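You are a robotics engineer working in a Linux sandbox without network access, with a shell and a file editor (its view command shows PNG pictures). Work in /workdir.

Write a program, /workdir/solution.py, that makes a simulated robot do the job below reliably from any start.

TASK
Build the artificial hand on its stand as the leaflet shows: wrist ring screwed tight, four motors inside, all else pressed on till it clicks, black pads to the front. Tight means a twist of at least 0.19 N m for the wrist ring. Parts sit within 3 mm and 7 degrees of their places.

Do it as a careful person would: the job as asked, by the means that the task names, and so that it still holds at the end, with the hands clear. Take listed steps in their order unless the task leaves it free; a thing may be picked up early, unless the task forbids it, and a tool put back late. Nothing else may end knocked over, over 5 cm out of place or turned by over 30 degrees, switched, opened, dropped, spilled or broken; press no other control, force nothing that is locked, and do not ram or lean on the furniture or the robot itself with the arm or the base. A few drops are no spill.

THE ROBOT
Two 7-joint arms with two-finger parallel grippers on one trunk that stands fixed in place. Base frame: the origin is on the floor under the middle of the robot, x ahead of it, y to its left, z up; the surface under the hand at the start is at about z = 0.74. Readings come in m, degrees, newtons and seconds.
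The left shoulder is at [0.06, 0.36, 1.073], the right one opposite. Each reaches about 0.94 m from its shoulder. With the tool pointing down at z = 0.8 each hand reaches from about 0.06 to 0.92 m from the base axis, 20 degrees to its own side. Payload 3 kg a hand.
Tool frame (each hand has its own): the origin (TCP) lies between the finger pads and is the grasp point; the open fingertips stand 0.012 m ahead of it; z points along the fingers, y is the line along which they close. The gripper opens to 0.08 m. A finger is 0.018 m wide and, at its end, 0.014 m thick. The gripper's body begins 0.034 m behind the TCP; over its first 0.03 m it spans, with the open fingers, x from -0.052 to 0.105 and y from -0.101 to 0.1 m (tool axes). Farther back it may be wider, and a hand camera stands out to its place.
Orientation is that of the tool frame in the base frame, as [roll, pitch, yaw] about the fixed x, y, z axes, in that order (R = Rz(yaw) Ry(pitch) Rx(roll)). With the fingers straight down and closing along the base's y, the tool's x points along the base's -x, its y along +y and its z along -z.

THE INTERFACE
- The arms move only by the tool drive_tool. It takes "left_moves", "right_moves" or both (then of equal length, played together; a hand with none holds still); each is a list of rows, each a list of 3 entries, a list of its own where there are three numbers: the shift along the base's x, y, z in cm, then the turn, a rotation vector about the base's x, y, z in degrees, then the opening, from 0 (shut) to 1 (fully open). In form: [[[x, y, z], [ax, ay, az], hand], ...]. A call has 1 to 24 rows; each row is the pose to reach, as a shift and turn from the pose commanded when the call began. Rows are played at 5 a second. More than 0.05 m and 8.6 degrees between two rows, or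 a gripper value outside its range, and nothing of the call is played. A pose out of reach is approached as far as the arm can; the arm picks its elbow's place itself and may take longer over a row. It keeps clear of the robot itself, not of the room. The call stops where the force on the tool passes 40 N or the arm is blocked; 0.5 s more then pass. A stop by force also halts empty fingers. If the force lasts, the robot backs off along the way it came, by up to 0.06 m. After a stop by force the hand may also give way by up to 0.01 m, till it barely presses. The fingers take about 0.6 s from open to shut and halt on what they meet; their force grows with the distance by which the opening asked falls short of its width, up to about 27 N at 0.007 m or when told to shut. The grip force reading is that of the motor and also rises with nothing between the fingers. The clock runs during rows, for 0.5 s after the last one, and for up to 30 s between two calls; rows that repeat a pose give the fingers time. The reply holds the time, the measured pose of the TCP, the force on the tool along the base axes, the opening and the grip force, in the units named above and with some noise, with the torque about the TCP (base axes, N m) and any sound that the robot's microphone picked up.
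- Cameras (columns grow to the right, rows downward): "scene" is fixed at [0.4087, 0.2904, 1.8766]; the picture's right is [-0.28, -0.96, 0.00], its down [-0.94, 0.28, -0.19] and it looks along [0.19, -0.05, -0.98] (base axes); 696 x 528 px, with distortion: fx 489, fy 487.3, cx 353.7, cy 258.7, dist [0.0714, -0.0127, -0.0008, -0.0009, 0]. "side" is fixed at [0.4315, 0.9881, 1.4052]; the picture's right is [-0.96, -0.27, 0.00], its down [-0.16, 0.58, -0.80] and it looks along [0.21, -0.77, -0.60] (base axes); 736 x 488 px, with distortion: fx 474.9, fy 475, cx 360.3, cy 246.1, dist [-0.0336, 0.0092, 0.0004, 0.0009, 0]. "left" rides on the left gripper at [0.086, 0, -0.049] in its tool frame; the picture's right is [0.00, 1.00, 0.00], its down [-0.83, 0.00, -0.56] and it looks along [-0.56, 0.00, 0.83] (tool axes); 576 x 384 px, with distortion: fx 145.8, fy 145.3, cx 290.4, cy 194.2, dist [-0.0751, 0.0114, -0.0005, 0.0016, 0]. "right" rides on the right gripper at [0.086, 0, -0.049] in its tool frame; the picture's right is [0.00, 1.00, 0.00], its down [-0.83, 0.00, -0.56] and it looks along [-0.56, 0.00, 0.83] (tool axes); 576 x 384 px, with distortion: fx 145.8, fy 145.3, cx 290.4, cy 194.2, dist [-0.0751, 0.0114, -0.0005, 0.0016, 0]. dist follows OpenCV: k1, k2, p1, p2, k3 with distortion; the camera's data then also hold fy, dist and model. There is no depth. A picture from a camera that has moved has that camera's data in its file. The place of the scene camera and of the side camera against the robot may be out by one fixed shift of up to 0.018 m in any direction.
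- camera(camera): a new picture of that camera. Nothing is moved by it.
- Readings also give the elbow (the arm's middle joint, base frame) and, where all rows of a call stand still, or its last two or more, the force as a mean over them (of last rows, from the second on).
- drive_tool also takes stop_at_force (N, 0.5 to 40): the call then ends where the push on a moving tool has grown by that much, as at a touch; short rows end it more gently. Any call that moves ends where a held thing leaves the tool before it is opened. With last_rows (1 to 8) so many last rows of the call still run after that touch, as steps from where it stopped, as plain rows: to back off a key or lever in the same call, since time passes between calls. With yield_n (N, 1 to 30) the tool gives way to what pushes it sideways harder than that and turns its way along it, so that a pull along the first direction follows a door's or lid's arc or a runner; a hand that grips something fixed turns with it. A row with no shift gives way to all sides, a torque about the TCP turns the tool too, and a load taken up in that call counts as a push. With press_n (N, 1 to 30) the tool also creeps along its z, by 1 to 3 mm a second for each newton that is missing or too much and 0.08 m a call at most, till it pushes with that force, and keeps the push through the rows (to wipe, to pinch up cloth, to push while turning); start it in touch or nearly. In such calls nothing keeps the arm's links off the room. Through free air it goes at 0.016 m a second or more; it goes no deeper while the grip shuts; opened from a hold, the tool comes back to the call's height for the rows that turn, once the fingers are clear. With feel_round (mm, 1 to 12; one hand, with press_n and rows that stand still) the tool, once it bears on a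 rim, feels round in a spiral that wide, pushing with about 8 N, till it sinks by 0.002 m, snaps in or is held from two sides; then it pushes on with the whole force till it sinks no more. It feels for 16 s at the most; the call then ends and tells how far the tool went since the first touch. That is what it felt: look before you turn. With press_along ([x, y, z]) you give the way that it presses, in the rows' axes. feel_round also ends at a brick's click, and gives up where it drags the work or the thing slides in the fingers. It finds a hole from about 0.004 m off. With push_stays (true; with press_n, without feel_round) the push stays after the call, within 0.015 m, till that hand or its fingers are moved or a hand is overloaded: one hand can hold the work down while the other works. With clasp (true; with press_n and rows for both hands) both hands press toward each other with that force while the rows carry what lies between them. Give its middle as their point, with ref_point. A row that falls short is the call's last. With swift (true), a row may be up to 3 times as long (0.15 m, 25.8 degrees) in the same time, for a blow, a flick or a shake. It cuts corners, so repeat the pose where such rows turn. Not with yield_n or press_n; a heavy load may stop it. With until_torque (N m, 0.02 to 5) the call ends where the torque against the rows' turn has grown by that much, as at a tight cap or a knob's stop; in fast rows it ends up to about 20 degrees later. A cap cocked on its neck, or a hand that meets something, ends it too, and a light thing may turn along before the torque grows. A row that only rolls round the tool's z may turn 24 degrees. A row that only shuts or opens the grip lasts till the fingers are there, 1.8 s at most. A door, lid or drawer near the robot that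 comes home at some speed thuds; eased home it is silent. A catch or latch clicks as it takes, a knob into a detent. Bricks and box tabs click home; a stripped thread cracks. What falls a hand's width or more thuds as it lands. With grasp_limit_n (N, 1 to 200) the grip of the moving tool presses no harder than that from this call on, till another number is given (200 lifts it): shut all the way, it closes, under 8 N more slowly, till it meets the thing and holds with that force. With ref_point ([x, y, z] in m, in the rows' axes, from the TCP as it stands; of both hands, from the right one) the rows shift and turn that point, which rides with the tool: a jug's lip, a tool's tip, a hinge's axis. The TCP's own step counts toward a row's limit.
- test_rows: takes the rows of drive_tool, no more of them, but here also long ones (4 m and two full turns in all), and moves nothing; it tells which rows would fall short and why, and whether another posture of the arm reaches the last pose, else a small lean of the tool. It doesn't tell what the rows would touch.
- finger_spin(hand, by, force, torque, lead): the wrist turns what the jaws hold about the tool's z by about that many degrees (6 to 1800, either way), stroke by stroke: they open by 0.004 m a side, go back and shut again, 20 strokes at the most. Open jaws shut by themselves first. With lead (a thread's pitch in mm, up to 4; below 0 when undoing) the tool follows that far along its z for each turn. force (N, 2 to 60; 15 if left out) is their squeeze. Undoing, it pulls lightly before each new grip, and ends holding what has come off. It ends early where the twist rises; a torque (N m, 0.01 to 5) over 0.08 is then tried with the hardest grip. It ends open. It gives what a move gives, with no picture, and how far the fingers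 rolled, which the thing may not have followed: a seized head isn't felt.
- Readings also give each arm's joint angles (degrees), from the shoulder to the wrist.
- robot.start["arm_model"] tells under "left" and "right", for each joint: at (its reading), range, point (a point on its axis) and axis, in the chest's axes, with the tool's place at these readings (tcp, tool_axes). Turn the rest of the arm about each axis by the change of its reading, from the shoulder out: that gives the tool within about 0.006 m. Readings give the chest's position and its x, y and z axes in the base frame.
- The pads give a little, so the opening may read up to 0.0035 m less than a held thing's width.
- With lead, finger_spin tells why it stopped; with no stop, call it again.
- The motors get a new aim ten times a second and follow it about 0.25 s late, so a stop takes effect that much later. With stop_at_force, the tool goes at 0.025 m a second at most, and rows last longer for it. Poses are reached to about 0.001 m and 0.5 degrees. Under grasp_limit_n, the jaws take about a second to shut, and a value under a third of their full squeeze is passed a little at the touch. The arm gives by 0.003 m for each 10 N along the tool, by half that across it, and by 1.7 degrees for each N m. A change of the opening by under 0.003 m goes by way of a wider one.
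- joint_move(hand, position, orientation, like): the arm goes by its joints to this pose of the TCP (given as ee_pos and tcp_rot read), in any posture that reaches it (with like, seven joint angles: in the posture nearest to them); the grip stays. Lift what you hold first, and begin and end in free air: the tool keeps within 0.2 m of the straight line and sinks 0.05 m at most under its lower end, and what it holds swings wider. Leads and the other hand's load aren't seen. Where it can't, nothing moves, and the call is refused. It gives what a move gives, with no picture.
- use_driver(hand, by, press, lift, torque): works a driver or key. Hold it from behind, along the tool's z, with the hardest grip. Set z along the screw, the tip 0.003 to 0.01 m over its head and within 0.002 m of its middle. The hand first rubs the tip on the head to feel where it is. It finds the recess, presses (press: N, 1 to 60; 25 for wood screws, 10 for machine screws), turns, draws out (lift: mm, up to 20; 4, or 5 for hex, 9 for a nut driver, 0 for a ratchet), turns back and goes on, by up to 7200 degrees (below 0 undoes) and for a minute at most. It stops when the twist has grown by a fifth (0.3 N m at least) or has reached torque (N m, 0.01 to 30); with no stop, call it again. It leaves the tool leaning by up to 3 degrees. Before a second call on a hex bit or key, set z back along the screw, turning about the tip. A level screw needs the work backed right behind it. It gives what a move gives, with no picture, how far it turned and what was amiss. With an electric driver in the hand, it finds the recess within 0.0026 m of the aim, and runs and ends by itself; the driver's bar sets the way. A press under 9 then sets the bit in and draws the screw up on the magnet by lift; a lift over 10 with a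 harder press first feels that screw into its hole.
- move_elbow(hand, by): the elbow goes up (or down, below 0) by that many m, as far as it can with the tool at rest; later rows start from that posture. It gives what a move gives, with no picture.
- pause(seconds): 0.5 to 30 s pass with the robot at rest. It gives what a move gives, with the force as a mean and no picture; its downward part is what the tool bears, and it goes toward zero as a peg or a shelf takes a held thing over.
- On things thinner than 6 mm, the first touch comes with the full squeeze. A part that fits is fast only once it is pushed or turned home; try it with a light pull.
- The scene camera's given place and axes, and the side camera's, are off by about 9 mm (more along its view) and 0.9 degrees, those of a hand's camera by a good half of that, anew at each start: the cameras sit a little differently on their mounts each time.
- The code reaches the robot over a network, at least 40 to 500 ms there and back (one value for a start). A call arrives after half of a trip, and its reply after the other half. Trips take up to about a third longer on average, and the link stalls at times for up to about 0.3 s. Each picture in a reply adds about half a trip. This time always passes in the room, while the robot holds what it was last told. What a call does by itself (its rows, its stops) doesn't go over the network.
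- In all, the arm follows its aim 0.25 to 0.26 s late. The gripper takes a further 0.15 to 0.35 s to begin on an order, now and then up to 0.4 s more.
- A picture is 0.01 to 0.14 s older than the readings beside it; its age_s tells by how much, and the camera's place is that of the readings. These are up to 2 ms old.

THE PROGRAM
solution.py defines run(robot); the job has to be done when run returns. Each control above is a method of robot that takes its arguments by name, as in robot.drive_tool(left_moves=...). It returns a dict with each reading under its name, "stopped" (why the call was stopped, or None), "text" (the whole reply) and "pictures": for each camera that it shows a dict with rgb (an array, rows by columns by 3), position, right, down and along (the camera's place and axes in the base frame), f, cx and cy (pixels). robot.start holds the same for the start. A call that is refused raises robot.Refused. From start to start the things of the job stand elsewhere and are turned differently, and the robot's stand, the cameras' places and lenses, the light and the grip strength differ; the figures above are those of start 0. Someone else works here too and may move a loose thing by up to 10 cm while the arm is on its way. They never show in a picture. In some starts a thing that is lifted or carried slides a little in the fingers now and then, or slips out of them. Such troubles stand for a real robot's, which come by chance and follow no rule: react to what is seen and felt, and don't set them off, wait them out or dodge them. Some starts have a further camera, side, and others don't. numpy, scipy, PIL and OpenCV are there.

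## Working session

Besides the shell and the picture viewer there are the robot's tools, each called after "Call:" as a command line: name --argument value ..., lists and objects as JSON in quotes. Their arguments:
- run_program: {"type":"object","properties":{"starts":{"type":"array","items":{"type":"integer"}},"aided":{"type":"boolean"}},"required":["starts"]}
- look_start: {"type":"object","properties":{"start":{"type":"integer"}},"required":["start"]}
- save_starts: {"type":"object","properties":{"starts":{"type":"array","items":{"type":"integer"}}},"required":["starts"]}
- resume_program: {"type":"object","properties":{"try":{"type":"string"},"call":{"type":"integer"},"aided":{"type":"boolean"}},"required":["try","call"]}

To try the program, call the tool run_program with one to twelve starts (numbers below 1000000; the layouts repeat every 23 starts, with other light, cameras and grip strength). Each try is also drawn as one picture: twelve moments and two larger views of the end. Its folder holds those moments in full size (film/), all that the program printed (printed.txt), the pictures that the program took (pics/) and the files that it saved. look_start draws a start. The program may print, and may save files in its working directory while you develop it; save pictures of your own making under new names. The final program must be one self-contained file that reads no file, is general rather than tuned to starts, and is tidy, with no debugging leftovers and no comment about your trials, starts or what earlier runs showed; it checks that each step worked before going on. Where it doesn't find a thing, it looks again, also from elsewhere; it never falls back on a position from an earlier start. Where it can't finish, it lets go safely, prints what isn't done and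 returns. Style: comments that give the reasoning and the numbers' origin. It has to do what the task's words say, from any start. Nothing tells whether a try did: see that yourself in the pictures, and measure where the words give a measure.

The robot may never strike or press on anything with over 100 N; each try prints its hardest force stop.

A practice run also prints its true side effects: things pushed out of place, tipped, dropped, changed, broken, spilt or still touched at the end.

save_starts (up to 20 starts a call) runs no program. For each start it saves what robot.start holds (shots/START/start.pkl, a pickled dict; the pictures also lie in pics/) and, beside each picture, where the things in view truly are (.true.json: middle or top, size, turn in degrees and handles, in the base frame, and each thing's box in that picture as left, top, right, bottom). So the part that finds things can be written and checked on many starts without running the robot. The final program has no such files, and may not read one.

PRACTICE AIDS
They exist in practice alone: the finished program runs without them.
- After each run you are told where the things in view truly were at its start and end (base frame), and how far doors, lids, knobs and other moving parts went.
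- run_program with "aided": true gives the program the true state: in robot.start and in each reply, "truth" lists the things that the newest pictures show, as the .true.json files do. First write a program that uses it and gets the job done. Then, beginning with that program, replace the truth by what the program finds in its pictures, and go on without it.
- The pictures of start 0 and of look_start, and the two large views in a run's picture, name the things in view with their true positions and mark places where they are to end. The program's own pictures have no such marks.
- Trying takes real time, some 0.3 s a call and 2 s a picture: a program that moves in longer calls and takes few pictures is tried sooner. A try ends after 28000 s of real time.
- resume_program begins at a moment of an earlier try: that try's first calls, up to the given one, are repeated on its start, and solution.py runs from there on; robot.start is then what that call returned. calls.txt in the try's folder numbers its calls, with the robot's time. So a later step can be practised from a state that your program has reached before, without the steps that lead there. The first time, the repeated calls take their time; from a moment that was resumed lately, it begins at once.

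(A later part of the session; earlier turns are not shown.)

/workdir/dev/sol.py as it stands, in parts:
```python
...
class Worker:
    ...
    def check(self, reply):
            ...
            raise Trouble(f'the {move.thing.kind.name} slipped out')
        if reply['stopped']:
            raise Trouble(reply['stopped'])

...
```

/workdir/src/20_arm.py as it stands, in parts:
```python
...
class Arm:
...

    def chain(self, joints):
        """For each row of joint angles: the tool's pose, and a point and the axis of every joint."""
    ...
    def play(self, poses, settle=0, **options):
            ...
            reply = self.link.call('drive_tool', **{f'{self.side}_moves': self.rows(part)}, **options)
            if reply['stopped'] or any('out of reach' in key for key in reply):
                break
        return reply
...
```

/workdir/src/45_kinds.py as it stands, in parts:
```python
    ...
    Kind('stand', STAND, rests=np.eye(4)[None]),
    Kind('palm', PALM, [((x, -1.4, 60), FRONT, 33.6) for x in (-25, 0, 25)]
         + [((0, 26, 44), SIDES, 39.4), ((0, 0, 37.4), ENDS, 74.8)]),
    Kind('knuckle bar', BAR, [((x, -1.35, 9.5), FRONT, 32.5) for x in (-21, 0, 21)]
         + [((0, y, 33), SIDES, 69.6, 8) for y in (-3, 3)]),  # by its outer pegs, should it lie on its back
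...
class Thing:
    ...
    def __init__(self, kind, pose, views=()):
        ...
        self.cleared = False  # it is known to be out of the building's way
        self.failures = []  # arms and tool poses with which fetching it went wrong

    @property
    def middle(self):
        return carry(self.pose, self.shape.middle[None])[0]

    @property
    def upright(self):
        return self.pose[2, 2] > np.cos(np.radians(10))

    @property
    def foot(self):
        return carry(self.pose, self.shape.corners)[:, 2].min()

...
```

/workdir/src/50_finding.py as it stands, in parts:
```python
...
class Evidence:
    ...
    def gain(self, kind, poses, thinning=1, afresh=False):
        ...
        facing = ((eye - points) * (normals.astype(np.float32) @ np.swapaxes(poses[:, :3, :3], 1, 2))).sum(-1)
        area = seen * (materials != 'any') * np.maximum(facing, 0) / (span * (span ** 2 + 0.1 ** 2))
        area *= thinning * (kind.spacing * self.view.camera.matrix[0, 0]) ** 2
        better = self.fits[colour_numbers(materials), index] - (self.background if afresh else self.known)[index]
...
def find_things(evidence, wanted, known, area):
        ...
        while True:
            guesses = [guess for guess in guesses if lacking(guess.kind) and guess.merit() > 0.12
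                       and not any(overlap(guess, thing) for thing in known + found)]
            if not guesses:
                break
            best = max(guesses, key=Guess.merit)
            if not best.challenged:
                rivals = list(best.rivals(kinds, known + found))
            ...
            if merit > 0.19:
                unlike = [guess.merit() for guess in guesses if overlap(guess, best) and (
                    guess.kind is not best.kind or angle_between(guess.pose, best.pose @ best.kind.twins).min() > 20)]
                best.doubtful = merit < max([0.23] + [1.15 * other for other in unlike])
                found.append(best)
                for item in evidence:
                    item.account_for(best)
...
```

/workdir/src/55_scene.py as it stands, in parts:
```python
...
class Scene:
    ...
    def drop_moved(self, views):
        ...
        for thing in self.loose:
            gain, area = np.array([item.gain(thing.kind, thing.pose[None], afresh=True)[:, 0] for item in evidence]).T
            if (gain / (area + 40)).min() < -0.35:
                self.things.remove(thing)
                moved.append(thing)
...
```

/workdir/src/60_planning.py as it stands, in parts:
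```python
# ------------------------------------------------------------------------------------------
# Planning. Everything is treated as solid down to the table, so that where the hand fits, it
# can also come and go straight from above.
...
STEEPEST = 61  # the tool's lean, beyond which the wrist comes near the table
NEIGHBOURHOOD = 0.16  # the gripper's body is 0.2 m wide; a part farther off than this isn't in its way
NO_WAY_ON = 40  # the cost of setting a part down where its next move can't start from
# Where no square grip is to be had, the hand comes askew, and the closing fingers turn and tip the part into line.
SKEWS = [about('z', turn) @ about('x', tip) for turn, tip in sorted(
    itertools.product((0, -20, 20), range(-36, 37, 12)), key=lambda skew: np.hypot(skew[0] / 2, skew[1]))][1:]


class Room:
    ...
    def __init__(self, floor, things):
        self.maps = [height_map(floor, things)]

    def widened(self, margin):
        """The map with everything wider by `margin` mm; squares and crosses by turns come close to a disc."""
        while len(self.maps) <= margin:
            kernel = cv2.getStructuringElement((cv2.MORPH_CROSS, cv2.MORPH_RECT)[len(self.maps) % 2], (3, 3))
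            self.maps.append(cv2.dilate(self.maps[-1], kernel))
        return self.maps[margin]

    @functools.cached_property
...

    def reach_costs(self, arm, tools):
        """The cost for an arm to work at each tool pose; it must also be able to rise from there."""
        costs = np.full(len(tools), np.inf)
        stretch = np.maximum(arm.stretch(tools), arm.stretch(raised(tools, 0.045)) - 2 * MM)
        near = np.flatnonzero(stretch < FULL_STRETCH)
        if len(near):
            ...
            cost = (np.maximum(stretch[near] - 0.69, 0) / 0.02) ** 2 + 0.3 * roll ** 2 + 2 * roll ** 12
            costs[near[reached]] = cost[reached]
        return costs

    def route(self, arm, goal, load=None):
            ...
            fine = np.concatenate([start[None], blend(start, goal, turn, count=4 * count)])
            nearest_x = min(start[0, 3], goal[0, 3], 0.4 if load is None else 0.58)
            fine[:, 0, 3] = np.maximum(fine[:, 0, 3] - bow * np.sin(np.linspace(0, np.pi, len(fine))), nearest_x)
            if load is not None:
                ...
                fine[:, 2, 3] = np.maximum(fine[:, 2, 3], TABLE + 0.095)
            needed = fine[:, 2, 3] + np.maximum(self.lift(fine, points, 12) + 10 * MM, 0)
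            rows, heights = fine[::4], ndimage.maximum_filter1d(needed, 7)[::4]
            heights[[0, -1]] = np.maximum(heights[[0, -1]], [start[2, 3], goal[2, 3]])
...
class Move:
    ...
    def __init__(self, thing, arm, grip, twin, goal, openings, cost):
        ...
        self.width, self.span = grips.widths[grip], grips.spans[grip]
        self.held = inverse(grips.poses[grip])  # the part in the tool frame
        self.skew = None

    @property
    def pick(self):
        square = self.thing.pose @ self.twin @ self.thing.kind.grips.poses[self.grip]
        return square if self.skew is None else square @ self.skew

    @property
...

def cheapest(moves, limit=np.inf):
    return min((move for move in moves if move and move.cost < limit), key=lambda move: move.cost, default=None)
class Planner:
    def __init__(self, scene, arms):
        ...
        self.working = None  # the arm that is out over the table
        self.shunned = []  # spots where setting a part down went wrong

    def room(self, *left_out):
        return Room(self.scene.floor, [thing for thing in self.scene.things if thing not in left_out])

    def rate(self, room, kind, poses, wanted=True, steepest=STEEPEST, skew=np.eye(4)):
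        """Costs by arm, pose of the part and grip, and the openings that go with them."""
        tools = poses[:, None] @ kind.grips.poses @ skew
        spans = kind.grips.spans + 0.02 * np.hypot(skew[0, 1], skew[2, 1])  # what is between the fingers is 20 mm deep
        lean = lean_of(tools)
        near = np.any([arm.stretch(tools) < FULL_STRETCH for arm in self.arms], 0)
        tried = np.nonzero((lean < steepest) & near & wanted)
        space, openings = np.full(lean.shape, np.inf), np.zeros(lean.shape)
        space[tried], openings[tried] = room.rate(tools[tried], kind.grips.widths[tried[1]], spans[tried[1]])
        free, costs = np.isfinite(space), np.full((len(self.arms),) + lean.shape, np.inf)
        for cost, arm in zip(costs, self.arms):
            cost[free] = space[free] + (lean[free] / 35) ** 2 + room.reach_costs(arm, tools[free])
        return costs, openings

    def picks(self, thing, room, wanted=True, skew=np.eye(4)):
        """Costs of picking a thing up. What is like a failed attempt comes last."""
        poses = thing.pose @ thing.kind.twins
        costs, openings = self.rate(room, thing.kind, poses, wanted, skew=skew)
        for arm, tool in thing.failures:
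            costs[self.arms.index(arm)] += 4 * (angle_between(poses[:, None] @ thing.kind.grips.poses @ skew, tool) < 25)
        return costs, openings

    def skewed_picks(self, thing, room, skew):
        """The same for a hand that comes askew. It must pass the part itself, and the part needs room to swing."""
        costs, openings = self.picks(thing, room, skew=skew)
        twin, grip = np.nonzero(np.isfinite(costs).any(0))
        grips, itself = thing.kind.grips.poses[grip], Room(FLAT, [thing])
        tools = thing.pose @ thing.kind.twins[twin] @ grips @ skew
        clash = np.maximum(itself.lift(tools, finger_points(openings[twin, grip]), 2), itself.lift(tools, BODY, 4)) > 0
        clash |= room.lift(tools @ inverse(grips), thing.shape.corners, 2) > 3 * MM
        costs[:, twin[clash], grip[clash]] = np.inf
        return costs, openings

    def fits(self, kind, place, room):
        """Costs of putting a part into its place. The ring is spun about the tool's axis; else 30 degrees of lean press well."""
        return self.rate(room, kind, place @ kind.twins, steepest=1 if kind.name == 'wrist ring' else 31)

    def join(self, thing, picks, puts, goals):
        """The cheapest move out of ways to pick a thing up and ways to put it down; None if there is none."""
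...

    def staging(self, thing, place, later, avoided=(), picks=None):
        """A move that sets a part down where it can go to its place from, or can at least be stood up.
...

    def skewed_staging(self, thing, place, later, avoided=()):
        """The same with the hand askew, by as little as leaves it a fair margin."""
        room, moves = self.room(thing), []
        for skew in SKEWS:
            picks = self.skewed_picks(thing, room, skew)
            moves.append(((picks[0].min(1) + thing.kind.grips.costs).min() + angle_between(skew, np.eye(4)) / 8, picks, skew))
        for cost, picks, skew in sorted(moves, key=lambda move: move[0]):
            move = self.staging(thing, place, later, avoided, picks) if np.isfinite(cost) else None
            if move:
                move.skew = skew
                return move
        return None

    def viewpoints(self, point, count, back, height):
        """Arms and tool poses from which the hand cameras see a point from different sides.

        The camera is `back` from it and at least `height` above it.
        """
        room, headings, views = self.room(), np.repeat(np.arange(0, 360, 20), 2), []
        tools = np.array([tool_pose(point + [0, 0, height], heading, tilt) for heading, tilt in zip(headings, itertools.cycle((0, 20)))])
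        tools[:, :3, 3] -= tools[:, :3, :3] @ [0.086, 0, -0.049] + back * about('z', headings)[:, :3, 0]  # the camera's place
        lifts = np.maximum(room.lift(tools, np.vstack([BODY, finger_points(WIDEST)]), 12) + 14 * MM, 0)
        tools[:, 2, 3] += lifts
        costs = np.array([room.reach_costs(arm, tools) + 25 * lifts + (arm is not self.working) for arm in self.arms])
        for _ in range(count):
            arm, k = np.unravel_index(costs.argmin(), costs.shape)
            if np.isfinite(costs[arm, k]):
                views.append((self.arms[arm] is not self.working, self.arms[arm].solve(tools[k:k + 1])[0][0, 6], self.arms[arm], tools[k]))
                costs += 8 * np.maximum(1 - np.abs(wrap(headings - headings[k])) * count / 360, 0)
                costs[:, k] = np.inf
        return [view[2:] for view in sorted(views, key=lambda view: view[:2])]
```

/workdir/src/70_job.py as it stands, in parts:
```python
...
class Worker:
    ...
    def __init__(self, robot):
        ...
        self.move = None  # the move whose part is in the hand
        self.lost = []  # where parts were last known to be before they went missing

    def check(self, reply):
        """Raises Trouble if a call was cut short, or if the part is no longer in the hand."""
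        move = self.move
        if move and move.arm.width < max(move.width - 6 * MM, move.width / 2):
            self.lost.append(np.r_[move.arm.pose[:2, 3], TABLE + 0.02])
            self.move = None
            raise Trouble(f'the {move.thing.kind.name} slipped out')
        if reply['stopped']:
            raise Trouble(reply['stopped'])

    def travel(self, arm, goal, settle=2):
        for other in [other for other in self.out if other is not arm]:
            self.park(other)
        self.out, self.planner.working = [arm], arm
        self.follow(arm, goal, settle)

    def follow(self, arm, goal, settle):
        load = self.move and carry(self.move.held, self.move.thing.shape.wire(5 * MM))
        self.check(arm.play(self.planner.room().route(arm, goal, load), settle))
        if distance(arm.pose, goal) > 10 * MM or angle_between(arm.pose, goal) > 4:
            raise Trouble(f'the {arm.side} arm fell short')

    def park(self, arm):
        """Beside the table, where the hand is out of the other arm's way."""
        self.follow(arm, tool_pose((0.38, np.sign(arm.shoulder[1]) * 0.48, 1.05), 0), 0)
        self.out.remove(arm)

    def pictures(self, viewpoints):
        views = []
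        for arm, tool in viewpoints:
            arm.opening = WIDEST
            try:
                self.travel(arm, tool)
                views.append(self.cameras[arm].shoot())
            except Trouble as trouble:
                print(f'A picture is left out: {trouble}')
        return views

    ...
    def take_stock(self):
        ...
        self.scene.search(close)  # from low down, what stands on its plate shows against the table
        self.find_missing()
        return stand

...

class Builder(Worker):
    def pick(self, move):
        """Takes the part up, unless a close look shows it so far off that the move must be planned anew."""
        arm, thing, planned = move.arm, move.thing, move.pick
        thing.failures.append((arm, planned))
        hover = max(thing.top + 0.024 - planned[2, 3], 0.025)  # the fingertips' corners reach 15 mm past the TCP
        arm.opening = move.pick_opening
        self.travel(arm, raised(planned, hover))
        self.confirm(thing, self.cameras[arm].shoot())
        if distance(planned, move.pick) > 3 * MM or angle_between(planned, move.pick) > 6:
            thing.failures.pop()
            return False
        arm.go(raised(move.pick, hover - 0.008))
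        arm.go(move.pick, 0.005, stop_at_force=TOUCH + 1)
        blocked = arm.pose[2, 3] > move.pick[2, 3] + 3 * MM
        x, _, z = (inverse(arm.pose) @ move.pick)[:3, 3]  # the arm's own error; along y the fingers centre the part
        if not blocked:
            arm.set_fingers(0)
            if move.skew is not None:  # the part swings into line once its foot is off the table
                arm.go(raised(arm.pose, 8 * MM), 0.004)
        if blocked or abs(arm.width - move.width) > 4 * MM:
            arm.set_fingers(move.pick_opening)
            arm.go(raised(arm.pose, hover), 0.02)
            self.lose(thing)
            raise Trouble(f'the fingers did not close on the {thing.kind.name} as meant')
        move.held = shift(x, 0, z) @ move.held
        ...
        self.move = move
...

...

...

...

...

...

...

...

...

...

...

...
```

```bash
cd /workdir/dev; export OMP_NUM_THREADS=1; cat > t.py <<'E'
from data import *
for k in list(KINDS.values())[1:]:
    print(k.name,len(k.grips.costs))
    for P,turns,costs in landings(k):
        if lay_flat(k,P)[1]>1: continue
        c=costs+k.grips.costs; g=c.argmin()
        print('   down',(-P[2,:3]).round(2),'h %.0f'%(carry(P,k.shape.corners)[:,2].max()*1e3),'turns %.1f'%turns,'grips',np.isfinite(c).sum(),'best %.1f'%c[g],'w',k.grips.widths[g]*1e3,set((k.grips.widths[np.isfinite(c)]*1e3).round(1).tolist()))
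E
python t.py
```

```text
palm 656
   down [-0. -0. -1.] h 75 turns 0.0 grips 296 best 1.0 w 33.6 {33.6, 39.4}
   down [-0. -1. -0.] h 54 turns 1.0 grips 147 best 0.6 w 74.80000000000001 {74.8, 39.4}
   down [-0.    0.84 -0.54] h 63 turns 1.0 grips 17 best 2.2 w 74.80000000000001 {74.8, 39.4}
   down [-0.88 -0.   -0.48] h 97 turns 1.0 grips 137 best 1.7 w 33.6 {33.6, 74.8}
   down [ 0.85 -0.    0.53] h 96 turns 1.4 grips 78 best 2.2 w 74.80000000000001 {33.6, 74.8}
   down [-0.  1. -0.] h 54 turns 2.0 grips 127 best 0.4 w 74.80000000000001 {74.8}
   down [-0. -0.  1.] h 75 turns 2.0 grips 39 best 3.7 w 39.4 {33.6, 39.4}
   down [-0.    0.65  0.76] h 74 turns 3.0 grips 3 best 5.5 w 39.4 {39.4}
knuckle bar 1035
   down [-0. -0. -1.] h 37 turns 0.0 grips 245 best 0.7 w 32.5 {32.5, 69.6}
   down [-0.  1. -0.] h 32 turns 1.0 grips 25 best 11.3 w 69.6 {69.6}
   down [-0.   -0.85  0.53] h 34 turns 9.0 grips 0 best inf w 32.5 set()
   down [-0.    0.9   0.43] h 35 turns 9.0 grips 0 best inf w 32.5 set()
wrist ring 456
   down [-0. -0. -1.] h 20 turns 0.0 grips 72 best 0.6 w 44.0 {44.0}
   down [-0. -1. -0.] h 44 turns 1.0 grips 122 best 0.6 w 44.0 {44.0}
battery 2090
   down [-0. -0. -1.] h 45 turns 0.0 grips 760 best 0.4 w 12.8 {32.0, 12.8}
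   down [-0.  1. -0.] h 13 turns 1.0 grips 106 best 1.2 w 32.0 {32.0}
   down [-0. -1. -0.] h 13 turns 1.0 grips 106 best 1.2 w 32.0 {32.0}
   down [ 1. -0. -0.] h 32 turns 1.0 grips 95 best 0.4 w 12.8 {12.8}
   down [-1. -0. -0.] h 32 turns 1.0 grips 95 best 0.4 w 12.8 {12.8}
   down [-0. -0.  1.] h 45 turns 2.0 grips 310 best 0.4 w 12.8 {32.0, 12.8}
thumb link 1114
   down [-0. -0. -1.] h 44 turns 0.0 grips 358 best 0.6 w 21.7 {8.8, 18.2, 21.7}
   down [ 0.94 -0.   -0.34] h 23 turns 1.0 grips 129 best 0.6 w 21.7 {8.8, 21.7}
   down [-0.  1. -0.] h 22 turns 1.4 grips 31 best 0.8 w 18.2 {18.2}
   down [-0. -1. -0.] h 22 turns 1.4 grips 38 best 0.6 w 18.2 {18.2}
   down [-0.88 -0.    0.47] h 23 turns 1.8 grips 106 best 1.1 w 21.7 {21.7}
thumb tip 912
   down [-0. -0. -1.] h 36 turns 0.0 grips 278 best 0.4 w 20.2 {20.2, 22.4}
   down [ 1. -0. -0.] h 20 turns 1.0 grips 56 best 1.2 w 22.4 {22.4}
   down [-1. -0. -0.] h 20 turns 1.0 grips 56 best 1.2 w 22.4 {22.4}
   down [-0.   -0.99 -0.12] h 22 turns 1.0 grips 73 best 0.5 w 20.2 {20.2}
   down [-0.    0.99  0.1 ] h 22 turns 1.0 grips 51 best 0.7 w 20.2 {20.2}
motor 856
   down [-0. -0. -1.] h 34 turns 0.0 grips 200 best 0.9 w 12.0 {12.0}
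   down [-0. -1. -0.] h 12 turns 1.4 grips 41 best 1.5 w 12.0 {12.0}
   down [-0. -0.  1.] h 34 turns 2.4 grips 146 best 1.0 w 12.0 {12.0}
finger link 912
   down [-0. -0. -1.] h 50 turns 0.0 grips 308 best 0.4 w 18.000000000000004 {18.0, 19.6}
   down [ 1. -0. -0.] h 18 turns 1.0 grips 48 best 1.0 w 19.6 {19.6}
   down [-1. -0. -0.] h 18 turns 1.0 grips 48 best 1.0 w 19.6 {19.6}
   down [-0.  1. -0.] h 20 turns 1.0 grips 48 best 0.7 w 18.000000000000004 {18.0}
   down [-0. -1. -0.] h 20 turns 1.0 grips 58 best 0.7 w 18.000000000000004 {18.0}
fingertip 912
   down [-0. -0. -1.] h 44 turns 0.0 grips 296 best 0.4 w 17.7 {17.7, 19.0}
   down [ 1. -0. -0.] h 17 turns 1.0 grips 46 best 1.0 w 19.0 {19.0}
   down [-1. -0. -0.] h 17 turns 1.0 grips 46 best 1.0 w 19.0 {19.0}
   down [-0.   -0.99 -0.15] h 20 turns 1.0 grips 58 best 0.7 w 17.7 {17.7}
   down [-0.    1.    0.08] h 21 turns 1.0 grips 51 best 0.8 w 17.7 {17.7}
```

```bash
cd /workdir; cp -r src src_v1; python - <<'E'
import re
def sub(path,old,new,count=1):
    s=open(path).read(); assert s.count(old)>=1,(path,old); open(path,'w').write(s.replace(old,new,count))
A='src/20_arm.py'
sub(A,'''    def chain(self, joints):''','''    @property
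    def wound(self):
        """Whether the shoulder or the wrist has flipped over, after which the joints soon run out."""
        return np.abs(self.joints[[0, 2, 4]]).max() > np.radians(95)

    @property
    def stuck(self):
        """Whether a joint other than the elbow is at its end."""
        return np.delete(np.abs(self.limits - self.joints[:, None]), 3, 0).min() < np.radians(2)

    def chain(self, joints):''')
sub(A,'''            if reply['stopped'] or any('out of reach' in key for key in reply):
''','''            if reply['stopped']:
''')
K='src/45_kinds.py'
sub(K,'''[((x, -1.4, 60), FRONT, 33.6) for x in (-25, 0, 25)]
         + [((0, 26, 44), SIDES, 39.4), ((0, 0, 37.4), ENDS, 74.8)]),''','''[((x, -1.4, 60), FRONT, 33.6) for x in (-25, 0, 25)]
         + [((x, -1.4, 52), FRONT, 33.6) for x in (-31, 31)]
         + [((0, y, 44), SIDES, 39.4) for y in (26, 29)] + [((0, 0, 37.4), ENDS, 74.8)]),''')
sub(K,'''        self.failures = []  # arms and tool poses with which fetching it went wrong
''','')
F='src/50_finding.py'
sub(F,'''        area = seen * (materials != 'any') * np.maximum(facing, 0) / (span * (span ** 2 + 0.1 ** 2))
''','''        counted = materials != ('black' if afresh else 'any')  # a glossy pad can pass for the table
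        area = seen * counted * np.maximum(facing, 0) / (span * (span ** 2 + 0.1 ** 2))
''')
sub(F,'''            guesses = [guess for guess in guesses if lacking(guess.kind) and guess.merit() > 0.12
                       and not any(overlap(guess, thing) for thing in known + found)]
            if not guesses:
                break
            best = max(guesses, key=Guess.merit)
''','''            guesses = [guess for guess in guesses if guess.merit() > 0.12
                       and not any(overlap(guess, thing) for thing in known + found)]
            best = max((guess for guess in guesses if lacking(guess.kind)), key=Guess.merit, default=None)
            if best is None:
                break
''')
sub(F,'''                unlike = [guess.merit() for guess in guesses if overlap(guess, best) and (
                    guess.kind is not best.kind or angle_between(guess.pose, best.pose @ best.kind.twins).min() > 20)]
                best.doubtful = merit < max([0.23] + [1.15 * other for other in unlike])
                found.append(best)
''','''                unlike = [(guess.merit(), guess.kind) for guess in guesses if overlap(guess, best) and (
                    guess.kind is not best.kind or angle_between(guess.pose, best.pose @ best.kind.twins).min() > 20)]
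                # If it looks more like a kind of which all are known, one of those may be the mistake.
                for thing in known + found:
                    thing.doubtful |= any(kind is thing.kind is not best.kind and other > 1.1 * merit for other, kind in unlike)
                found.append(Thing(best.kind, best.pose, best.views))
                found[-1].doubtful = merit < max([0.23] + [1.15 * other for other, _ in unlike])
''')
S='src/55_scene.py'
sub(S,'''            gain, area = np.array([item.gain(thing.kind, thing.pose[None], afresh=True)[:, 0] for item in evidence]).T
            if (gain / (area + 40)).min() < -0.35:
''','''            results = [item.gain(thing.kind, thing.pose[None], afresh=True)[:, 0] for item in evidence]
            if any(gain / (area + 40) < -0.35 for gain, area in results):
''')
E
grep -n "'any'" src/*.py
```

```text
src/30_shapes.py:122:RING = Shape([('blue', rod(0, 20, 22, sides=24)), ('any', rod(-0.05, 20.05, 15, sides=24))])
src/50_finding.py:19:    'any': ((0, 0, 0), (99, 99, 99))}
src/50_finding.py:109:        counted = materials != ('black' if afresh else 'any')  # a glossy pad can pass for the table
src/55_scene.py:24:    return Thing(Kind('leaflet', Shape([('any', corners)]), rests=np.eye(4)[None]), pose)
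```

```bash
cd /workdir; python - <<'E'
def sub(path,old,new,count=1):
    s=open(path).read(); assert s.count(old)>=1,(path,old); open(path,'w').write(s.replace(old,new,count))
F='src/50_finding.py'
sub(F,'''        counted = materials != ('black' if afresh else 'any')  # a glossy pad can pass for the table
''','''        counted = (materials != 'any') & ~(afresh & (materials == 'black'))  # a glossy pad can pass for bare table
''')
P='src/60_planning.py'
sub(P,'''SKEWS = [about('z', turn) @ about('x', tip) for turn, tip in sorted(
    itertools.product((0, -20, 20), range(-36, 37, 12)), key=lambda skew: np.hypot(skew[0] / 2, skew[1]))][1:]

''','''SKEWS = list(itertools.product((0, -20, 20, -40, 40), (0, -12, 12, -24, 24, -36, 36)))[1:]


def askew(tools, turn, tip):
    """Tool poses turned about the vertical and tipped about their own x, both through the TCP."""
    return frame((about('z', turn) @ tools @ about('x', tip))[..., :3, :3], tools[..., :3, 3])

''')
sub(P,'''        self.maps = [height_map(floor, things)]

    def widened(self, margin):
        """The map with everything wider by `margin` mm; squares and crosses by turns come close to a disc."""
        while len(self.maps) <= margin:
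            kernel = cv2.getStructuringElement((cv2.MORPH_CROSS, cv2.MORPH_RECT)[len(self.maps) % 2], (3, 3))
            self.maps.append(cv2.dilate(self.maps[-1], kernel))
        return self.maps[margin]
''','''        self.maps = {0: height_map(floor, things)}

    def widened(self, margin):
        """The map with everything wider by `margin` mm; squares and crosses by turns come close to a disc."""
        known = max(key for key in self.maps if key <= margin)
        heights = self.maps[known]
        for step in range(known, margin):
            heights = cv2.dilate(heights, cv2.getStructuringElement((cv2.MORPH_RECT, cv2.MORPH_CROSS)[step % 2], (3, 3)))
        self.maps[margin] = heights
        return heights
''')
sub(P,'''    def reach_costs(self, arm, tools):
        """The cost for an arm to work at each tool pose; it must also be able to rise from there."""
        costs = np.full(len(tools), np.inf)
        stretch = np.maximum(arm.stretch(tools), arm.stretch(raised(tools, 0.045)) - 2 * MM)
''','''    def reach_costs(self, arm, tools, rise=0.045):
        """The cost for an arm to work at each tool pose; it must also be able to rise from there."""
        costs = np.full(len(tools), np.inf)
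        stretch = np.maximum(arm.stretch(tools), arm.stretch(raised(tools, rise)) - 1 * MM)
''')
sub(P,'''            nearest_x = min(start[0, 3], goal[0, 3], 0.4 if load is None else 0.58)
''','''            nearest_x = min(start[0, 3], goal[0, 3], 0.55 if load is None else 0.58)
''')
sub(P,'''np.maximum(self.lift(fine, points, 12) + 10 * MM, 0)
''','''np.maximum(self.lift(fine, points, 12) + HEADROOM, 0)
''')
sub(P,'''NEIGHBOURHOOD = 0.16''','''HEADROOM = 15 * MM  # over what the hand passes; a part may slide down a little on the way
NEIGHBOURHOOD = 0.16''')
sub(P,'''        self.held = inverse(grips.poses[grip])  # the part in the tool frame
        self.skew = None

    @property
    def pick(self):
        square = self.thing.pose @ self.twin @ self.thing.kind.grips.poses[self.grip]
        return square if self.skew is None else square @ self.skew
''','''        self.gripped = self.held = inverse(grips.poses[grip])  # the part in the tool frame, at first and now
        self.skew = (0, 0)

    @property
    def pick(self):
        return askew(self.thing.pose @ self.twin @ self.thing.kind.grips.poses[self.grip], *self.skew)
''')
sub(P,'''def cheapest(moves, limit=np.inf):''','''class Shove:
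    """A push with shut fingers, from one tool pose to another."""

    def __init__(self, thing, arm, start, end, cost):
        self.thing, self.arm, self.start, self.end, self.cost = thing, arm, start, end, cost


def cheapest(moves, limit=np.inf):''')
s=open(P).read()
a=s.index("        self.shunned = []"); b=s.index("    def join(self")
s=s[:a]+'''        self.shunned = []  # spots where setting a part down went wrong
        self.failures = []  # arms and tool poses with which something went wrong in this step

    def room(self, *left_out):
        return Room(self.scene.floor, [thing for thing in self.scene.things if thing not in left_out])

    def work_costs(self, room, tools, rise=0.045):
        """For each arm, the cost of working at tool poses. What is like a failed attempt comes last."""
        costs = np.array([room.reach_costs(arm, tools, rise) + (lean_of(tools) / 35) ** 2 for arm in self.arms])
        for arm, tool in self.failures * bool(len(tools)):
            costs[self.arms.index(arm)] += 4 * ((distance(tools, tool) < 0.03) & (angle_between(tools, tool) < 25))
        return costs

    def rate(self, room, kind, poses, wanted=True, steepest=STEEPEST, skew=(0, 0), rise=0.045):
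        """Costs by arm, pose of the part and grip, and the openings that go with them."""
        tools, slant = askew(poses[:, None] @ kind.grips.poses, *skew), np.radians(np.hypot(*skew))
        spans = kind.grips.spans / np.cos(slant) + 0.02 * np.tan(slant)  # what is between the fingers is 20 mm deep
        near = np.any([arm.stretch(tools) < FULL_STRETCH for arm in self.arms], 0)
        tried = np.nonzero((lean_of(tools) < steepest) & near & wanted)
        space, openings = np.full(near.shape, np.inf), np.zeros(near.shape)
        space[tried], openings[tried] = room.rate(tools[tried], kind.grips.widths[tried[1]], spans[tried[1]])
        free, costs = np.isfinite(space), np.full((len(self.arms),) + near.shape, np.inf)
        costs[:, free] = space[free] + self.work_costs(room, tools[free], rise)
        return costs, openings

    def picks(self, thing, room, wanted=True, skew=(0, 0)):
        """Costs of picking a thing up. On their way down, the open fingers should pass it with a margin."""
        poses, grips, itself = thing.pose @ thing.kind.twins, thing.kind.grips.poses, Room(FLAT, [thing])
        costs, openings = self.rate(room, thing.kind, poses, wanted, skew=skew)
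        twin, grip = np.nonzero(np.isfinite(costs).any(0))
        tools = askew(poses[twin] @ grips[grip], *skew)
        clash = np.maximum(itself.lift(tools, finger_points(openings[twin, grip]), 2), itself.lift(tools, BODY, 2)) > 0
        if any(skew):  # the part needs room to swing, and the higher finger must not slip over its top
            clash |= room.lift(tools @ inverse(grips[grip]), thing.shape.corners, 2) > 3 * MM
            clash |= tools[:, 2, 3] + thing.kind.grips.widths[grip] / 2 * np.abs(tools[:, 2, 1]) > thing.top - 6 * MM
        costs[:, twin[clash], grip[clash]] += np.inf if any(skew) else 6
        return costs, openings

    def fits(self, kind, place, room):
        """Costs of putting a part into its place, over those next to it.

        The ring is spun about the tool's axis; for the others, 30 degrees of lean still press well.
        """
        rise = max(room.lift(place[None], kind.shape.corners, 12)[0] + HEADROOM, 0.045)
        return self.rate(room, kind, place @ kind.twins, steepest=1 if kind.name == 'wrist ring' else 31, rise=rise)

'''+s[b:]
a=s.index("    def skewed_staging(self"); 
s=s[:a]+'''    def skewed_staging(self, thing, place, later, avoided=()):
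        """The same with the hand askew, by as little as leaves it a fair margin. Tipping a part is riskier than turning it."""
        room, moves = self.room(thing), []
        for turn, tip in SKEWS:
            picks = self.picks(thing, room, skew=(turn, tip))
            moves.append(((picks[0].min(1) + thing.kind.grips.costs).min() + np.hypot(turn / 3, tip) / 6, picks, (turn, tip)))
        for cost, picks, skew in sorted(moves, key=lambda move: move[0]):
            move = self.staging(thing, place, later, avoided, picks) if np.isfinite(cost) else None
            if move:
                move.skew = skew
                return move
        return None

    def shove(self, thing, place):
        """For a part that can't be gripped: a push towards a free spot, or to where it can be; None if there is none.

        A part that no grip suits as it lies is pushed at its top and towards its foot, to tip it over.
        """
        room, itself, kind, shoves = self.room(thing), Room(FLAT, [thing]), thing.kind, []
        spot = next(self.spots(thing, room, place, ()), place[:3, 3])
        tipping = max(landings(kind), key=lambda landing: (landing[0] @ kind.twins)[:, 2, :3].dot(thing.pose[2, :3]).max())[1] > 8
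        points, fingers, inside = carry(thing.pose, thing.shape.wire(5 * MM)), finger_points(0), room_around(self.scene.top)
        turns = np.array([tool_pose((0, 0, 0), heading, tilt) for heading in range(0, 360, 30) for tilt in (0, 20, 40, 55)])
        length = np.clip(thing.shape.radius, 0.03, 0.045)
        for way in about('z', np.arange(0, 360, 20))[:, :3, 0]:
            stages = frame(place=np.linspace(0.2, 1, 5)[:, None] * length * way)
            moved = Thing(kind, stages[-1] @ thing.pose)
            if room.lift(stages, points, 0).max() > 3 * MM or look_up(inside, moved.middle) < 0.05:
                continue
            # The fingertips start 8 mm behind the part, as low as they may go all the way.
            behind = thing.middle + way * (((points - thing.middle) @ way).min() - 8 * MM)
            starts = frame(turns[:, :3, :3], behind - way * (carry(turns, fingers[fingers[:, 2] > -9 * MM]) @ way).max(1, keepdims=True))
            paths = frame(place=np.linspace(0, length + 8 * MM, 6)[:, None] * way) @ starts[:, None]
            lifts = np.maximum(room.lift(paths, fingers, 2) + 3 * MM, room.lift(paths, BODY, 4) + 5 * MM).max(1)
            lifts = np.maximum(lifts, np.maximum(itself.lift(starts, np.vstack([fingers, BODY]), 2), itself.lift(paths, BODY, 2).max(1)))
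            overlaps = thing.top - carry(starts, fingers)[..., 2].min(1) - lifts
            paths[..., 2, 3] += (lifts + tipping * np.maximum(overlaps - 7 * MM, 0))[:, None]
            costs = np.maximum(self.work_costs(room, paths[:, 0]), self.work_costs(room, paths[:, -1]))
            costs += np.where(overlaps > 5 * MM, 0.02 / np.abs(overlaps), np.inf)
            arm, k = np.unravel_index(costs.argmin(), costs.shape)
            if np.isfinite(costs[arm, k]):
                prospect = 10 * way @ thing.pose[:3, 2] if tipping else (
                    min(self.picks(moved, room)[0].min(), 15) - 4 * way @ unit(spot - thing.middle))
                shoves.append(Shove(thing, self.arms[arm], paths[k, 0], paths[k, -1], costs[arm, k] + prospect))
        return cheapest(shoves)

    def viewpoints(self, point, count, back, height):
        """Arms and tool poses from which the hand cameras see a point from different sides.

        The camera is `back` from it, or farther where the arms fall short, and at least `height` above it.
        """
        room, views = self.room(), []
        headings, tilts, farther = np.array([(heading, *way) for heading in range(0, 360, 20)
                                             for way in ((0, 0), (20, 0), (20, 0.06), (35, 0.12))]).T
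        tools = np.array([tool_pose(point + [0, 0, height], heading, tilt) for heading, tilt in zip(headings, tilts)])
        tools[:, :3, 3] -= tools[:, :3, :3] @ [0.086, 0, -0.049]  # the camera's place
        tools[:, :3, 3] -= (back + farther)[:, None] * about('z', headings)[:, :3, 0]
        lifts = np.maximum(room.lift(tools, np.vstack([BODY, finger_points(WIDEST)]), 12) + HEADROOM, 0)
        tools[:, 2, 3] += lifts
        costs = np.array([room.reach_costs(arm, tools) + 25 * lifts + 60 * farther + (arm is not self.working) for arm in self.arms])
        costs[:, (tools[:, :2, 3] - tools[:, :2, 2] * 0.2)[:, 0] < 0.45] += 4  # so near, the shoulder may flip over
'''+s[s.index("        for _ in range(count):\n            arm, k = np.unravel_index(costs.argmin(), costs.shape)\n            if np.isfinite(costs[arm, k]):\n                views"):]
open(P,'w').write(s)
E
tail -22 src/60_planning.py
```

```text
    def viewpoints(self, point, count, back, height):
        """Arms and tool poses from which the hand cameras see a point from different sides.

        The camera is `back` from it, or farther where the arms fall short, and at least `height` above it.
        """
        room, views = self.room(), []
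        headings, tilts, farther = np.array([(heading, *way) for heading in range(0, 360, 20)
                                             for way in ((0, 0), (20, 0), (20, 0.06), (35, 0.12))]).T
        tools = np.array([tool_pose(point + [0, 0, height], heading, tilt) for heading, tilt in zip(headings, tilts)])
        tools[:, :3, 3] -= tools[:, :3, :3] @ [0.086, 0, -0.049]  # the camera's place
        tools[:, :3, 3] -= (back + farther)[:, None] * about('z', headings)[:, :3, 0]
        lifts = np.maximum(room.lift(tools, np.vstack([BODY, finger_points(WIDEST)]), 12) + HEADROOM, 0)
        tools[:, 2, 3] += lifts
        costs = np.array([room.reach_costs(arm, tools) + 25 * lifts + 60 * farther + (arm is not self.working) for arm in self.arms])
        costs[:, (tools[:, :2, 3] - tools[:, :2, 2] * 0.2)[:, 0] < 0.45] += 4  # so near, the shoulder may flip over
        for _ in range(count):
            arm, k = np.unravel_index(costs.argmin(), costs.shape)
            if np.isfinite(costs[arm, k]):
                views.append((self.arms[arm] is not self.working, self.arms[arm].solve(tools[k:k + 1])[0][0, 6], self.arms[arm], tools[k]))
                costs += 8 * np.maximum(1 - np.abs(wrap(headings - headings[k])) * count / 360, 0)
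                costs[:, k] = np.inf
        return [view[2:] for view in sorted(views, key=lambda view: view[:2])]
```

```bash
cd /workdir; python - <<'E'
def sub(path,old,new,count=1):
    s=open(path).read(); assert s.count(old)>=1,(path,old); open(path,'w').write(s.replace(old,new,count))
def between(path,a,b,new):
    s=open(path).read(); i=s.index(a); j=s.index(b,i) if b else len(s); open(path,'w').write(s[:i]+new+s[j:])
P='src/60_planning.py'
sub(P,'''        costs[:, (tools[:, :2, 3] - tools[:, :2, 2] * 0.2)[:, 0] < 0.45] += 4  # so near, the shoulder may flip over
''','')
sub(P,'''            costs[near[reached]] = cost[reached]
''','''            cost += 2 * (joints[:, 1] < np.radians(8))  # with the upper arm upright, the shoulder may flip over
            costs[near[reached]] = cost[reached]
''')
J='src/70_job.py'
between(J,"        self.lost = []  # where","    def pictures(",'''        self.lost = []  # where parts were last known to be before they went missing
        self.aim = None  # the arm and the tool pose that are to blame if something goes wrong now

    def check(self, reply=None):
        """Raises Trouble if the part is no longer in the hand, or if a call was cut short."""
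        move = self.move
        if move and move.arm.width < max(move.width - 6 * MM, move.width / 2):
            self.lost.append(np.r_[move.arm.pose[:2, 3], TABLE + 0.02])
            self.move = self.aim = None
            raise Trouble(f'the {move.thing.kind.name} slipped out')
        if reply and reply['stopped']:
            raise Trouble(reply['stopped'])

    def travel(self, arm, goal):
        for other in list(self.out):
            if other is not arm or arm.stuck or arm.wound and not self.move:
                self.park(other)
        self.out, self.planner.working = [arm], arm
        self.follow(arm, goal, 2)
        if distance(arm.pose, goal) > 10 * MM or angle_between(arm.pose, goal) > 4:
            raise Trouble(f'the {arm.side} arm fell short')

    def follow(self, arm, goal, settle):
        load = self.move and carry(self.move.held, self.move.thing.shape.wire(5 * MM))
        self.check(arm.play(self.planner.room().route(arm, goal, load), settle))

    def park(self, arm):
        """High over the table's near corner, out of the other arm's way. There is room there to unwind the joints."""
        goal = tool_pose((0.58, np.sign(arm.shoulder[1]) * 0.52, TABLE + 0.3), 0, -20)
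        self.follow(arm, goal, 0)
        if distance(arm.pose, goal) > 0.1:
            raise Trouble(f'the {arm.side} arm fell short')
        if arm.wound or arm.stuck:
            self.check(self.link.call(
                'joint_move', hand=arm.side, like=np.degrees(arm.solve(goal[None])[0][0]).tolist(), position=goal[:3, 3].tolist(),
                orientation=Rotation.from_matrix(goal[:3, :3]).as_euler('xyz', degrees=True).tolist()))
        self.out.remove(arm)

''')
sub(J,"np.vstack([BODY, finger_points(WIDEST)]), 12) + 14 * MM, 0)","np.vstack([BODY, finger_points(WIDEST)]), 12) + HEADROOM, 0)")
between(J,"        self.find_missing()\n        return stand","# ------------------------------------------------------------------------------------------\n# Handling",'''        self.find_lost()
        self.find_missing()
        return stand

    def find_lost(self):
        """Looks for missing parts near where they were lost."""
        while self.lost:
            spot = self.lost.pop()
            for back in (0.1, 0.2):
                if self.scene.missing():
                    self.search(self.look_at(spot, 4, back, 0.13))
        self.inspect()

    def find_missing(self):
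        """Looks for them everywhere."""
        for aside in (0.04, -0.04):
            if self.scene.missing():
                self.search(self.survey(aside))
        self.find_lost()

    def search(self, views):
        self.notice(views)
        self.scene.search(views)

    def inspect(self):
        """Whatever could be taken for something else, or be turned another way, is found anew from close by."""
        count = 0
        while len(doubtful := [thing for thing in self.scene.loose if thing.doubtful]) > count:
            count = len(doubtful)
            doubtful.sort(key=lambda thing: thing.middle[1])
            views = [view for thing in doubtful for view in self.look_at(thing.middle, 3, 0.09, 0.06)]
            self.scene.things = [thing for thing in self.scene.things if thing not in doubtful]
            self.scene.search(views + list({id(view): view for thing in doubtful for view in thing.views}.values()))
        for thing in self.scene.things:
            thing.doubtful = False


''')
between(J,"class Builder(Worker):","    def lose(self",'''class Builder(Worker):
    def pick(self, move):
        """Takes the part up, unless a close look shows it so far off that the move must be planned anew."""
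        arm, thing, planned, skewed = move.arm, move.thing, move.pick, any(move.skew)
        hover = max(thing.top + 0.024 - planned[2, 3], 0.025)  # the fingertips' corners reach 15 mm past the TCP
        self.aim, arm.opening = (arm, planned), move.pick_opening
        self.travel(arm, raised(planned, hover))
        self.confirm(thing, self.cameras[arm].shoot())
        if distance(planned, move.pick) > 3 * MM or angle_between(planned, move.pick) > 6:
            return False
        arm.go(raised(move.pick, hover - 0.008))
        arm.go(move.pick, 0.005, stop_at_force=TOUCH + 1)
        gripped = arm.pose[2, 3] < move.pick[2, 3] + 3 * MM
        x, _, z = (inverse(arm.pose) @ move.pick)[:3, 3]  # the arm's own error; along y the fingers centre the part
        if gripped:
            arm.set_fingers(0)
            if skewed:  # the part swings into line once its foot is off the table
                arm.go(raised(arm.pose, 8 * MM), 0.004)
            gripped = abs(arm.width - move.width) < (6 if skewed else 4) * MM
            if skewed and not gripped:
                arm.go(move.pick, 0.004, stop_at_force=TOUCH)
        if not gripped:
            arm.set_fingers(move.pick_opening)
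            arm.go(raised(arm.pose, hover), 0.02)
            self.lose(thing)
            raise Trouble(f'the fingers did not close on the {thing.kind.name} as meant')
        move.held = move.gripped = shift(x, 0, z) @ move.held
        self.scene.things.remove(thing)
        self.move = move
        self.check(arm.go(raised(arm.pose, 0.026), 0.013))  # clear of a rack's pegs
        self.regard_held()
        return True

    def shove(self, shove):
        arm, thing = shove.arm, shove.thing
        hover = max(thing.top + 0.03 - shove.start[2, 3], 0.03)
        self.aim, arm.opening = (arm, shove.start), 0
        self.travel(arm, raised(shove.start, hover))
        arm.go(shove.start, 0.005, stop_at_force=TOUCH)
        if arm.pose[2, 3] < shove.start[2, 3] + 3 * MM:
            arm.go(shove.end, 0.005, stop_at_force=2 * TOUCH)  # the parts weigh little: more means that it is stuck
            arm.go(shift(*0.008 * unit((shove.start - shove.end)[:3, 3])) @ arm.pose)
        arm.go(raised(arm.pose, hover), 0.02)
        self.planner.failures.append(self.aim)
        self.lose(thing)

''')
between(J,"        item, = self.scene.evidence([self.cameras[move.arm].shoot()])","    def has_room",'''        item, = self.scene.evidence([self.cameras[move.arm].shoot()])
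        self.check()
        tool = item.view.tool
        slides = np.array([0, -6, -3, 3, 6, 9, 12, 15, 18])[:, None] * MM * unit(tool[2, :3] * [-1, 0, -1])
        pose, _ = refit(item, move.thing.kind, tool @ frame(place=slides) @ move.gripped, self.scene.things,
                        axes=tool[:3, :3], spread=(0.3, 0.5, 0.7, 0.3, 0.3, 0.3), reaches=(3, 2, 2))
        move.held = inverse(tool) @ pose

''')
sub(J,"move.thing.pose, move.thing.failures, move.thing.views = move.goal, [], []","move.thing.pose, move.thing.views = move.goal, []")
between(J,"    def set_down(self):","class Job(Builder):",'''    def set_down(self):
        move = self.move
        arm = move.arm
        self.planner.shunned.append(move.goal[:3, 3])
        self.travel(arm, raised(move.put, 0.025))
        self.regard_held()
        arm.go(raised(move.put, 0.012))
        arm.go(raised(move.put, -6 * MM), 0.003, stop_at_force=TOUCH - 1)
        self.check()
        arm.go(raised(arm.pose, max(arm.push - 1, 0) * 0.3 * MM))  # the arm gives 0.3 mm for each newton
        self.let_go(max(move.thing.shape.radius, 0.03))
        self.planner.shunned.pop()
        move.thing.cleared = move.cost < NO_WAY_ON
        if lay_flat(move.thing.kind, move.goal)[1] > 1 or any(move.skew):  # it may have dropped anyhow
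            self.lose(move.thing)

    def lower_onto(self, step):
        """Brings the part over its place and down till it touches. Returns the tool's pose once it is home."""
        move = self.move
        arm, planned = move.arm, move.goal @ inverse(move.gripped)
        self.aim = arm, planned
        self.travel(arm, raised(move.put, step.depth + 0.011))
        self.regard_held()
        if (distance(move.put, planned) > 3 * MM or angle_between(move.put, planned) > 4) and not self.has_room(move):
            raise Trouble(f'the {step.kind.name} has shifted too far in the fingers')
        home = move.put
        self.check(arm.go(raised(home, step.depth + 0.004)))
        arm.go(raised(home, -1 * MM), 0.004, stop_at_force=TOUCH)
        self.check()
        return home

    def press(self, force, **options):
        self.move.arm.stay(4, press_n=force, press_along=STRAIGHT_DOWN, **options)
        self.check()

    def back_off(self, step, home):
        arm = self.move.arm
        self.check(arm.go(raised(arm.pose, home[2, 3] + step.depth + 0.008 - arm.pose[2, 3]), 0.008))

    def press_on(self, step):
        """Puts the part in the hand into its place; all but the motors click in there, at about 8 N."""
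        arm, latches = self.move.arm, step.kind.name != 'motor'
        for _ in range(2):
            self.link.sound = None
            home = self.lower_onto(step)
            if arm.pose[2, 3] > home[2, 3] + 4 * MM:
                self.press(5, feel_round=4)
            if arm.pose[2, 3] < home[2, 3] + 5 * MM and np.linalg.norm((arm.pose - home)[:2, 3]) < 6 * MM:
                for force in (10, 16, 22) if latches else (4,):
                    if self.link.sound != 'snap':
                        self.press(force)
                if self.link.sound == 'snap' if latches else abs(arm.pose[2, 3] - home[2, 3]) < 4 * MM:
                    return self.let_go(0.03)
            self.back_off(step, home)
        raise Trouble(f'the {step.kind.name} did not go home')

    def screw_on(self, step):
        """Sets the ring on the thread, which begins 15 mm above its place, and spins it tight."""
        move = self.move
        arm = move.arm
        home = self.lower_onto(step)
        for options in ({}, {'feel_round': 3}):
            if arm.pose[2, 3] > home[2, 3] + 10 * MM:
                self.press(4, **options)
        if arm.pose[2, 3] < home[2, 3] + 17 * MM:
            tight = 'twist' in self.spin(1, 0.3)  # a good margin over the 0.19 N m that is asked for
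            if tight and self.ring_gap() < 2.5 * MM:
                move.put_opening = 0.07
                return self.let_go(0.05)
            self.spin(-1, 0.6)  # it is cocked, or beside the thread: off with it
            arm.set_fingers(0)
        self.back_off(step, home)
        raise Trouble('the wrist ring did not screw home')

    def spin(self, way, torque):
        """Turns the ring along its thread of 2 mm pitch. Returns why it stopped."""
        for _ in range(3):  # a call makes three turns, and the thread takes three or four
            stop = self.link.call('finger_spin', hand=self.move.arm.side, by=way * 1500, lead=way * 2, torque=torque, force=15)['stopped']
            if stop:
                return stop
        return ''

    def ring_gap(self):
        """How far above its place a picture shows the ring."""
        move = self.move
        item, = self.scene.evidence([self.cameras[move.arm].shoot()])
        poses = np.array([raised(move.goal, height * MM) for height in range(0, 16, 3)])
        return (refit(item, move.thing.kind, poses, [], spread=(0.3, 0.3, 2, 0.3, 0.3, 0))[0] - move.goal)[2, 3]

    def put_aside(self, place):
        """After trouble: sets the part in the hand down on a free spot."""
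        move = self.move
        picks = np.full((len(self.arms), 1, len(move.thing.kind.grips.costs)), np.inf)
        picks[self.arms.index(move.arm), 0, move.grip] = 0
        move.thing.pose = move.arm.pose @ move.held
        other = self.planner.staging(move.thing, place, self.scene.things, picks=(picks, np.zeros(picks.shape[1:])))
        if other is None:
            raise Trouble(f'there is no place to set the {move.thing.kind.name} down')
        move.goal, move.put_opening, move.cost = other.goal, other.put_opening, other.cost
        self.set_down()


''')
between(J,"    def carry_out(self, step):","    def candidates(",'''    def carry_out(self, step):
        """Works at a step till it is done. After trouble it clears the hand, looks again and plans anew."""
        place, troubles, searches = self.origin @ step.place, 0, 0
        self.planner.failures, self.shoves = [], 0
        for _ in range(60):
            self.aim = None
            try:
                if self.move:
                    self.put_aside(place)
                self.find_lost()
                if not self.candidates(step) and searches < 2:
                    searches += 1
                    self.find_missing()
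                    if not self.candidates(step):  # it may have dropped onto its place; the look before the grip will tell
                        self.scene.things.append(Thing(step.kind, raised(place, 2 * MM)))
                move, final = self.next_move(step, place)
                if isinstance(move, Shove):
                    self.shoves += 1
                    self.shove(move)
                elif self.pick(move):
                    if final:
                        (self.screw_on if step.kind.name == 'wrist ring' else self.press_on)(step)
                        move.thing.built = True
                        return
                    self.set_down()
            except Trouble as trouble:
                print(f'{step.kind.name}: {trouble}')
                self.planner.failures += [self.aim] * bool(self.aim)
                troubles += 1
                if troubles == 12:
                    break
        raise Trouble(f'the {step.kind.name} could not be fitted')

''')
between(J,"    def next_move(self","    def staging(self",'''    def next_move(self, step, place):
        """The move to make next, and whether it ends in the step's place."""
        for thing in sorted(self.scene.loose, key=lambda thing: -thing.top):
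            if thing.kind is not step.kind and self.in_the_way(thing):
                move = self.staging(thing) or self.unblocking([thing]) or self.skewed_staging(thing) or self.shoving(thing)
                if move:
                    return move, False
                thing.cleared = True
        things = self.candidates(step)
        if not things:
            raise Trouble('none is to be found')
        move = cheapest(self.planner.direct(thing, place) for thing in things)
        if move:
            return move, True
        move = (cheapest(map(self.staging, things), NO_WAY_ON) or self.unblocking(things, place)
                or cheapest(map(self.skewed_staging, things), NO_WAY_ON) or cheapest(map(self.shoving, things)))
        if move is None:
            for thing in things:  # it may have been seen wrongly
                self.lose(thing)
            raise Trouble('no way to grip it was found')
        return move, False

    def shoving(self, thing):
        return self.planner.shove(thing, self.outlook(thing)[0]) if self.shoves < 8 else None

''')
sub(J,"        self.origin = None  # the palm's frame on the stand\n","        self.origin = None  # the palm's frame on the stand\n        self.shoves = 0  # made in this step\n")
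sub(J,'''    except Trouble as trouble:
        print(f'Giving up: {trouble}')''','''    except Exception as trouble:  # whatever it was, the hands must still let go and clear the table
        print(f'Giving up: {trouble!r}')''')
E
grep -n "find_missing\|failures\|\.skew" src/*.py dev/rec.py dev/kin.py | cut -c1-170
```

```text
src/60_planning.py:149:        self.skew = (0, 0)
src/60_planning.py:153:        return askew(self.thing.pose @ self.twin @ self.thing.kind.grips.poses[self.grip], *self.skew)
src/60_planning.py:176:        self.failures = []  # arms and tool poses with which something went wrong in this step
src/60_planning.py:184:        for arm, tool in self.failures * bool(len(tools)):
src/60_planning.py:298:                move.skew = skew
src/70_job.py:113:        self.find_missing()
src/70_job.py:125:    def find_missing(self):
src/70_job.py:160:        arm, thing, planned, skewed = move.arm, move.thing, move.pick, any(move.skew)
src/70_job.py:200:        self.planner.failures.append(self.aim)
src/70_job.py:263:        if lay_flat(move.thing.kind, move.goal)[1] > 1 or any(move.skew):  # it may have dropped anyhow
src/70_job.py:372:        self.planner.failures, self.shoves = [], 0
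src/70_job.py:381:                    self.find_missing()
src/70_job.py:396:                self.planner.failures += [self.aim] * bool(self.aim)
src/70_job.py:428:                move = self.staging(thing) or self.unblocking([thing]) or self.skewed_staging(thing) or self.shoving(thing)
src/70_job.py:439:                or cheapest(map(self.skewed_staging, things), NO_WAY_ON) or cheapest(map(self.shoving, things)))
src/70_job.py:453:        return self.planner.skewed_staging(thing, *self.outlook(thing), avoided)
src/70_job.py:470:                move = self.staging(other, points) or self.skewed_staging(other, points)
dev/rec.py:33:    return f"{m.arm.side[0]} {m.thing.kind.name} {m.thing.middle.round(3)} z{np.degrees(np.arccos(m.thing.pose[2,2].clip(-1,1))):.0f} pick {f(m.pick)} o{(m.
dev/kin.py:18:    return f"{m.arm.side[0]} {m.thing.kind.name} {m.thing.middle[:2].round(2)} z{np.degrees(np.arccos(m.thing.pose[2,2].clip(-1,1))):.0f} pick {f(m.pick)} o
dev/kin.py:26:    def find_missing(s):
```

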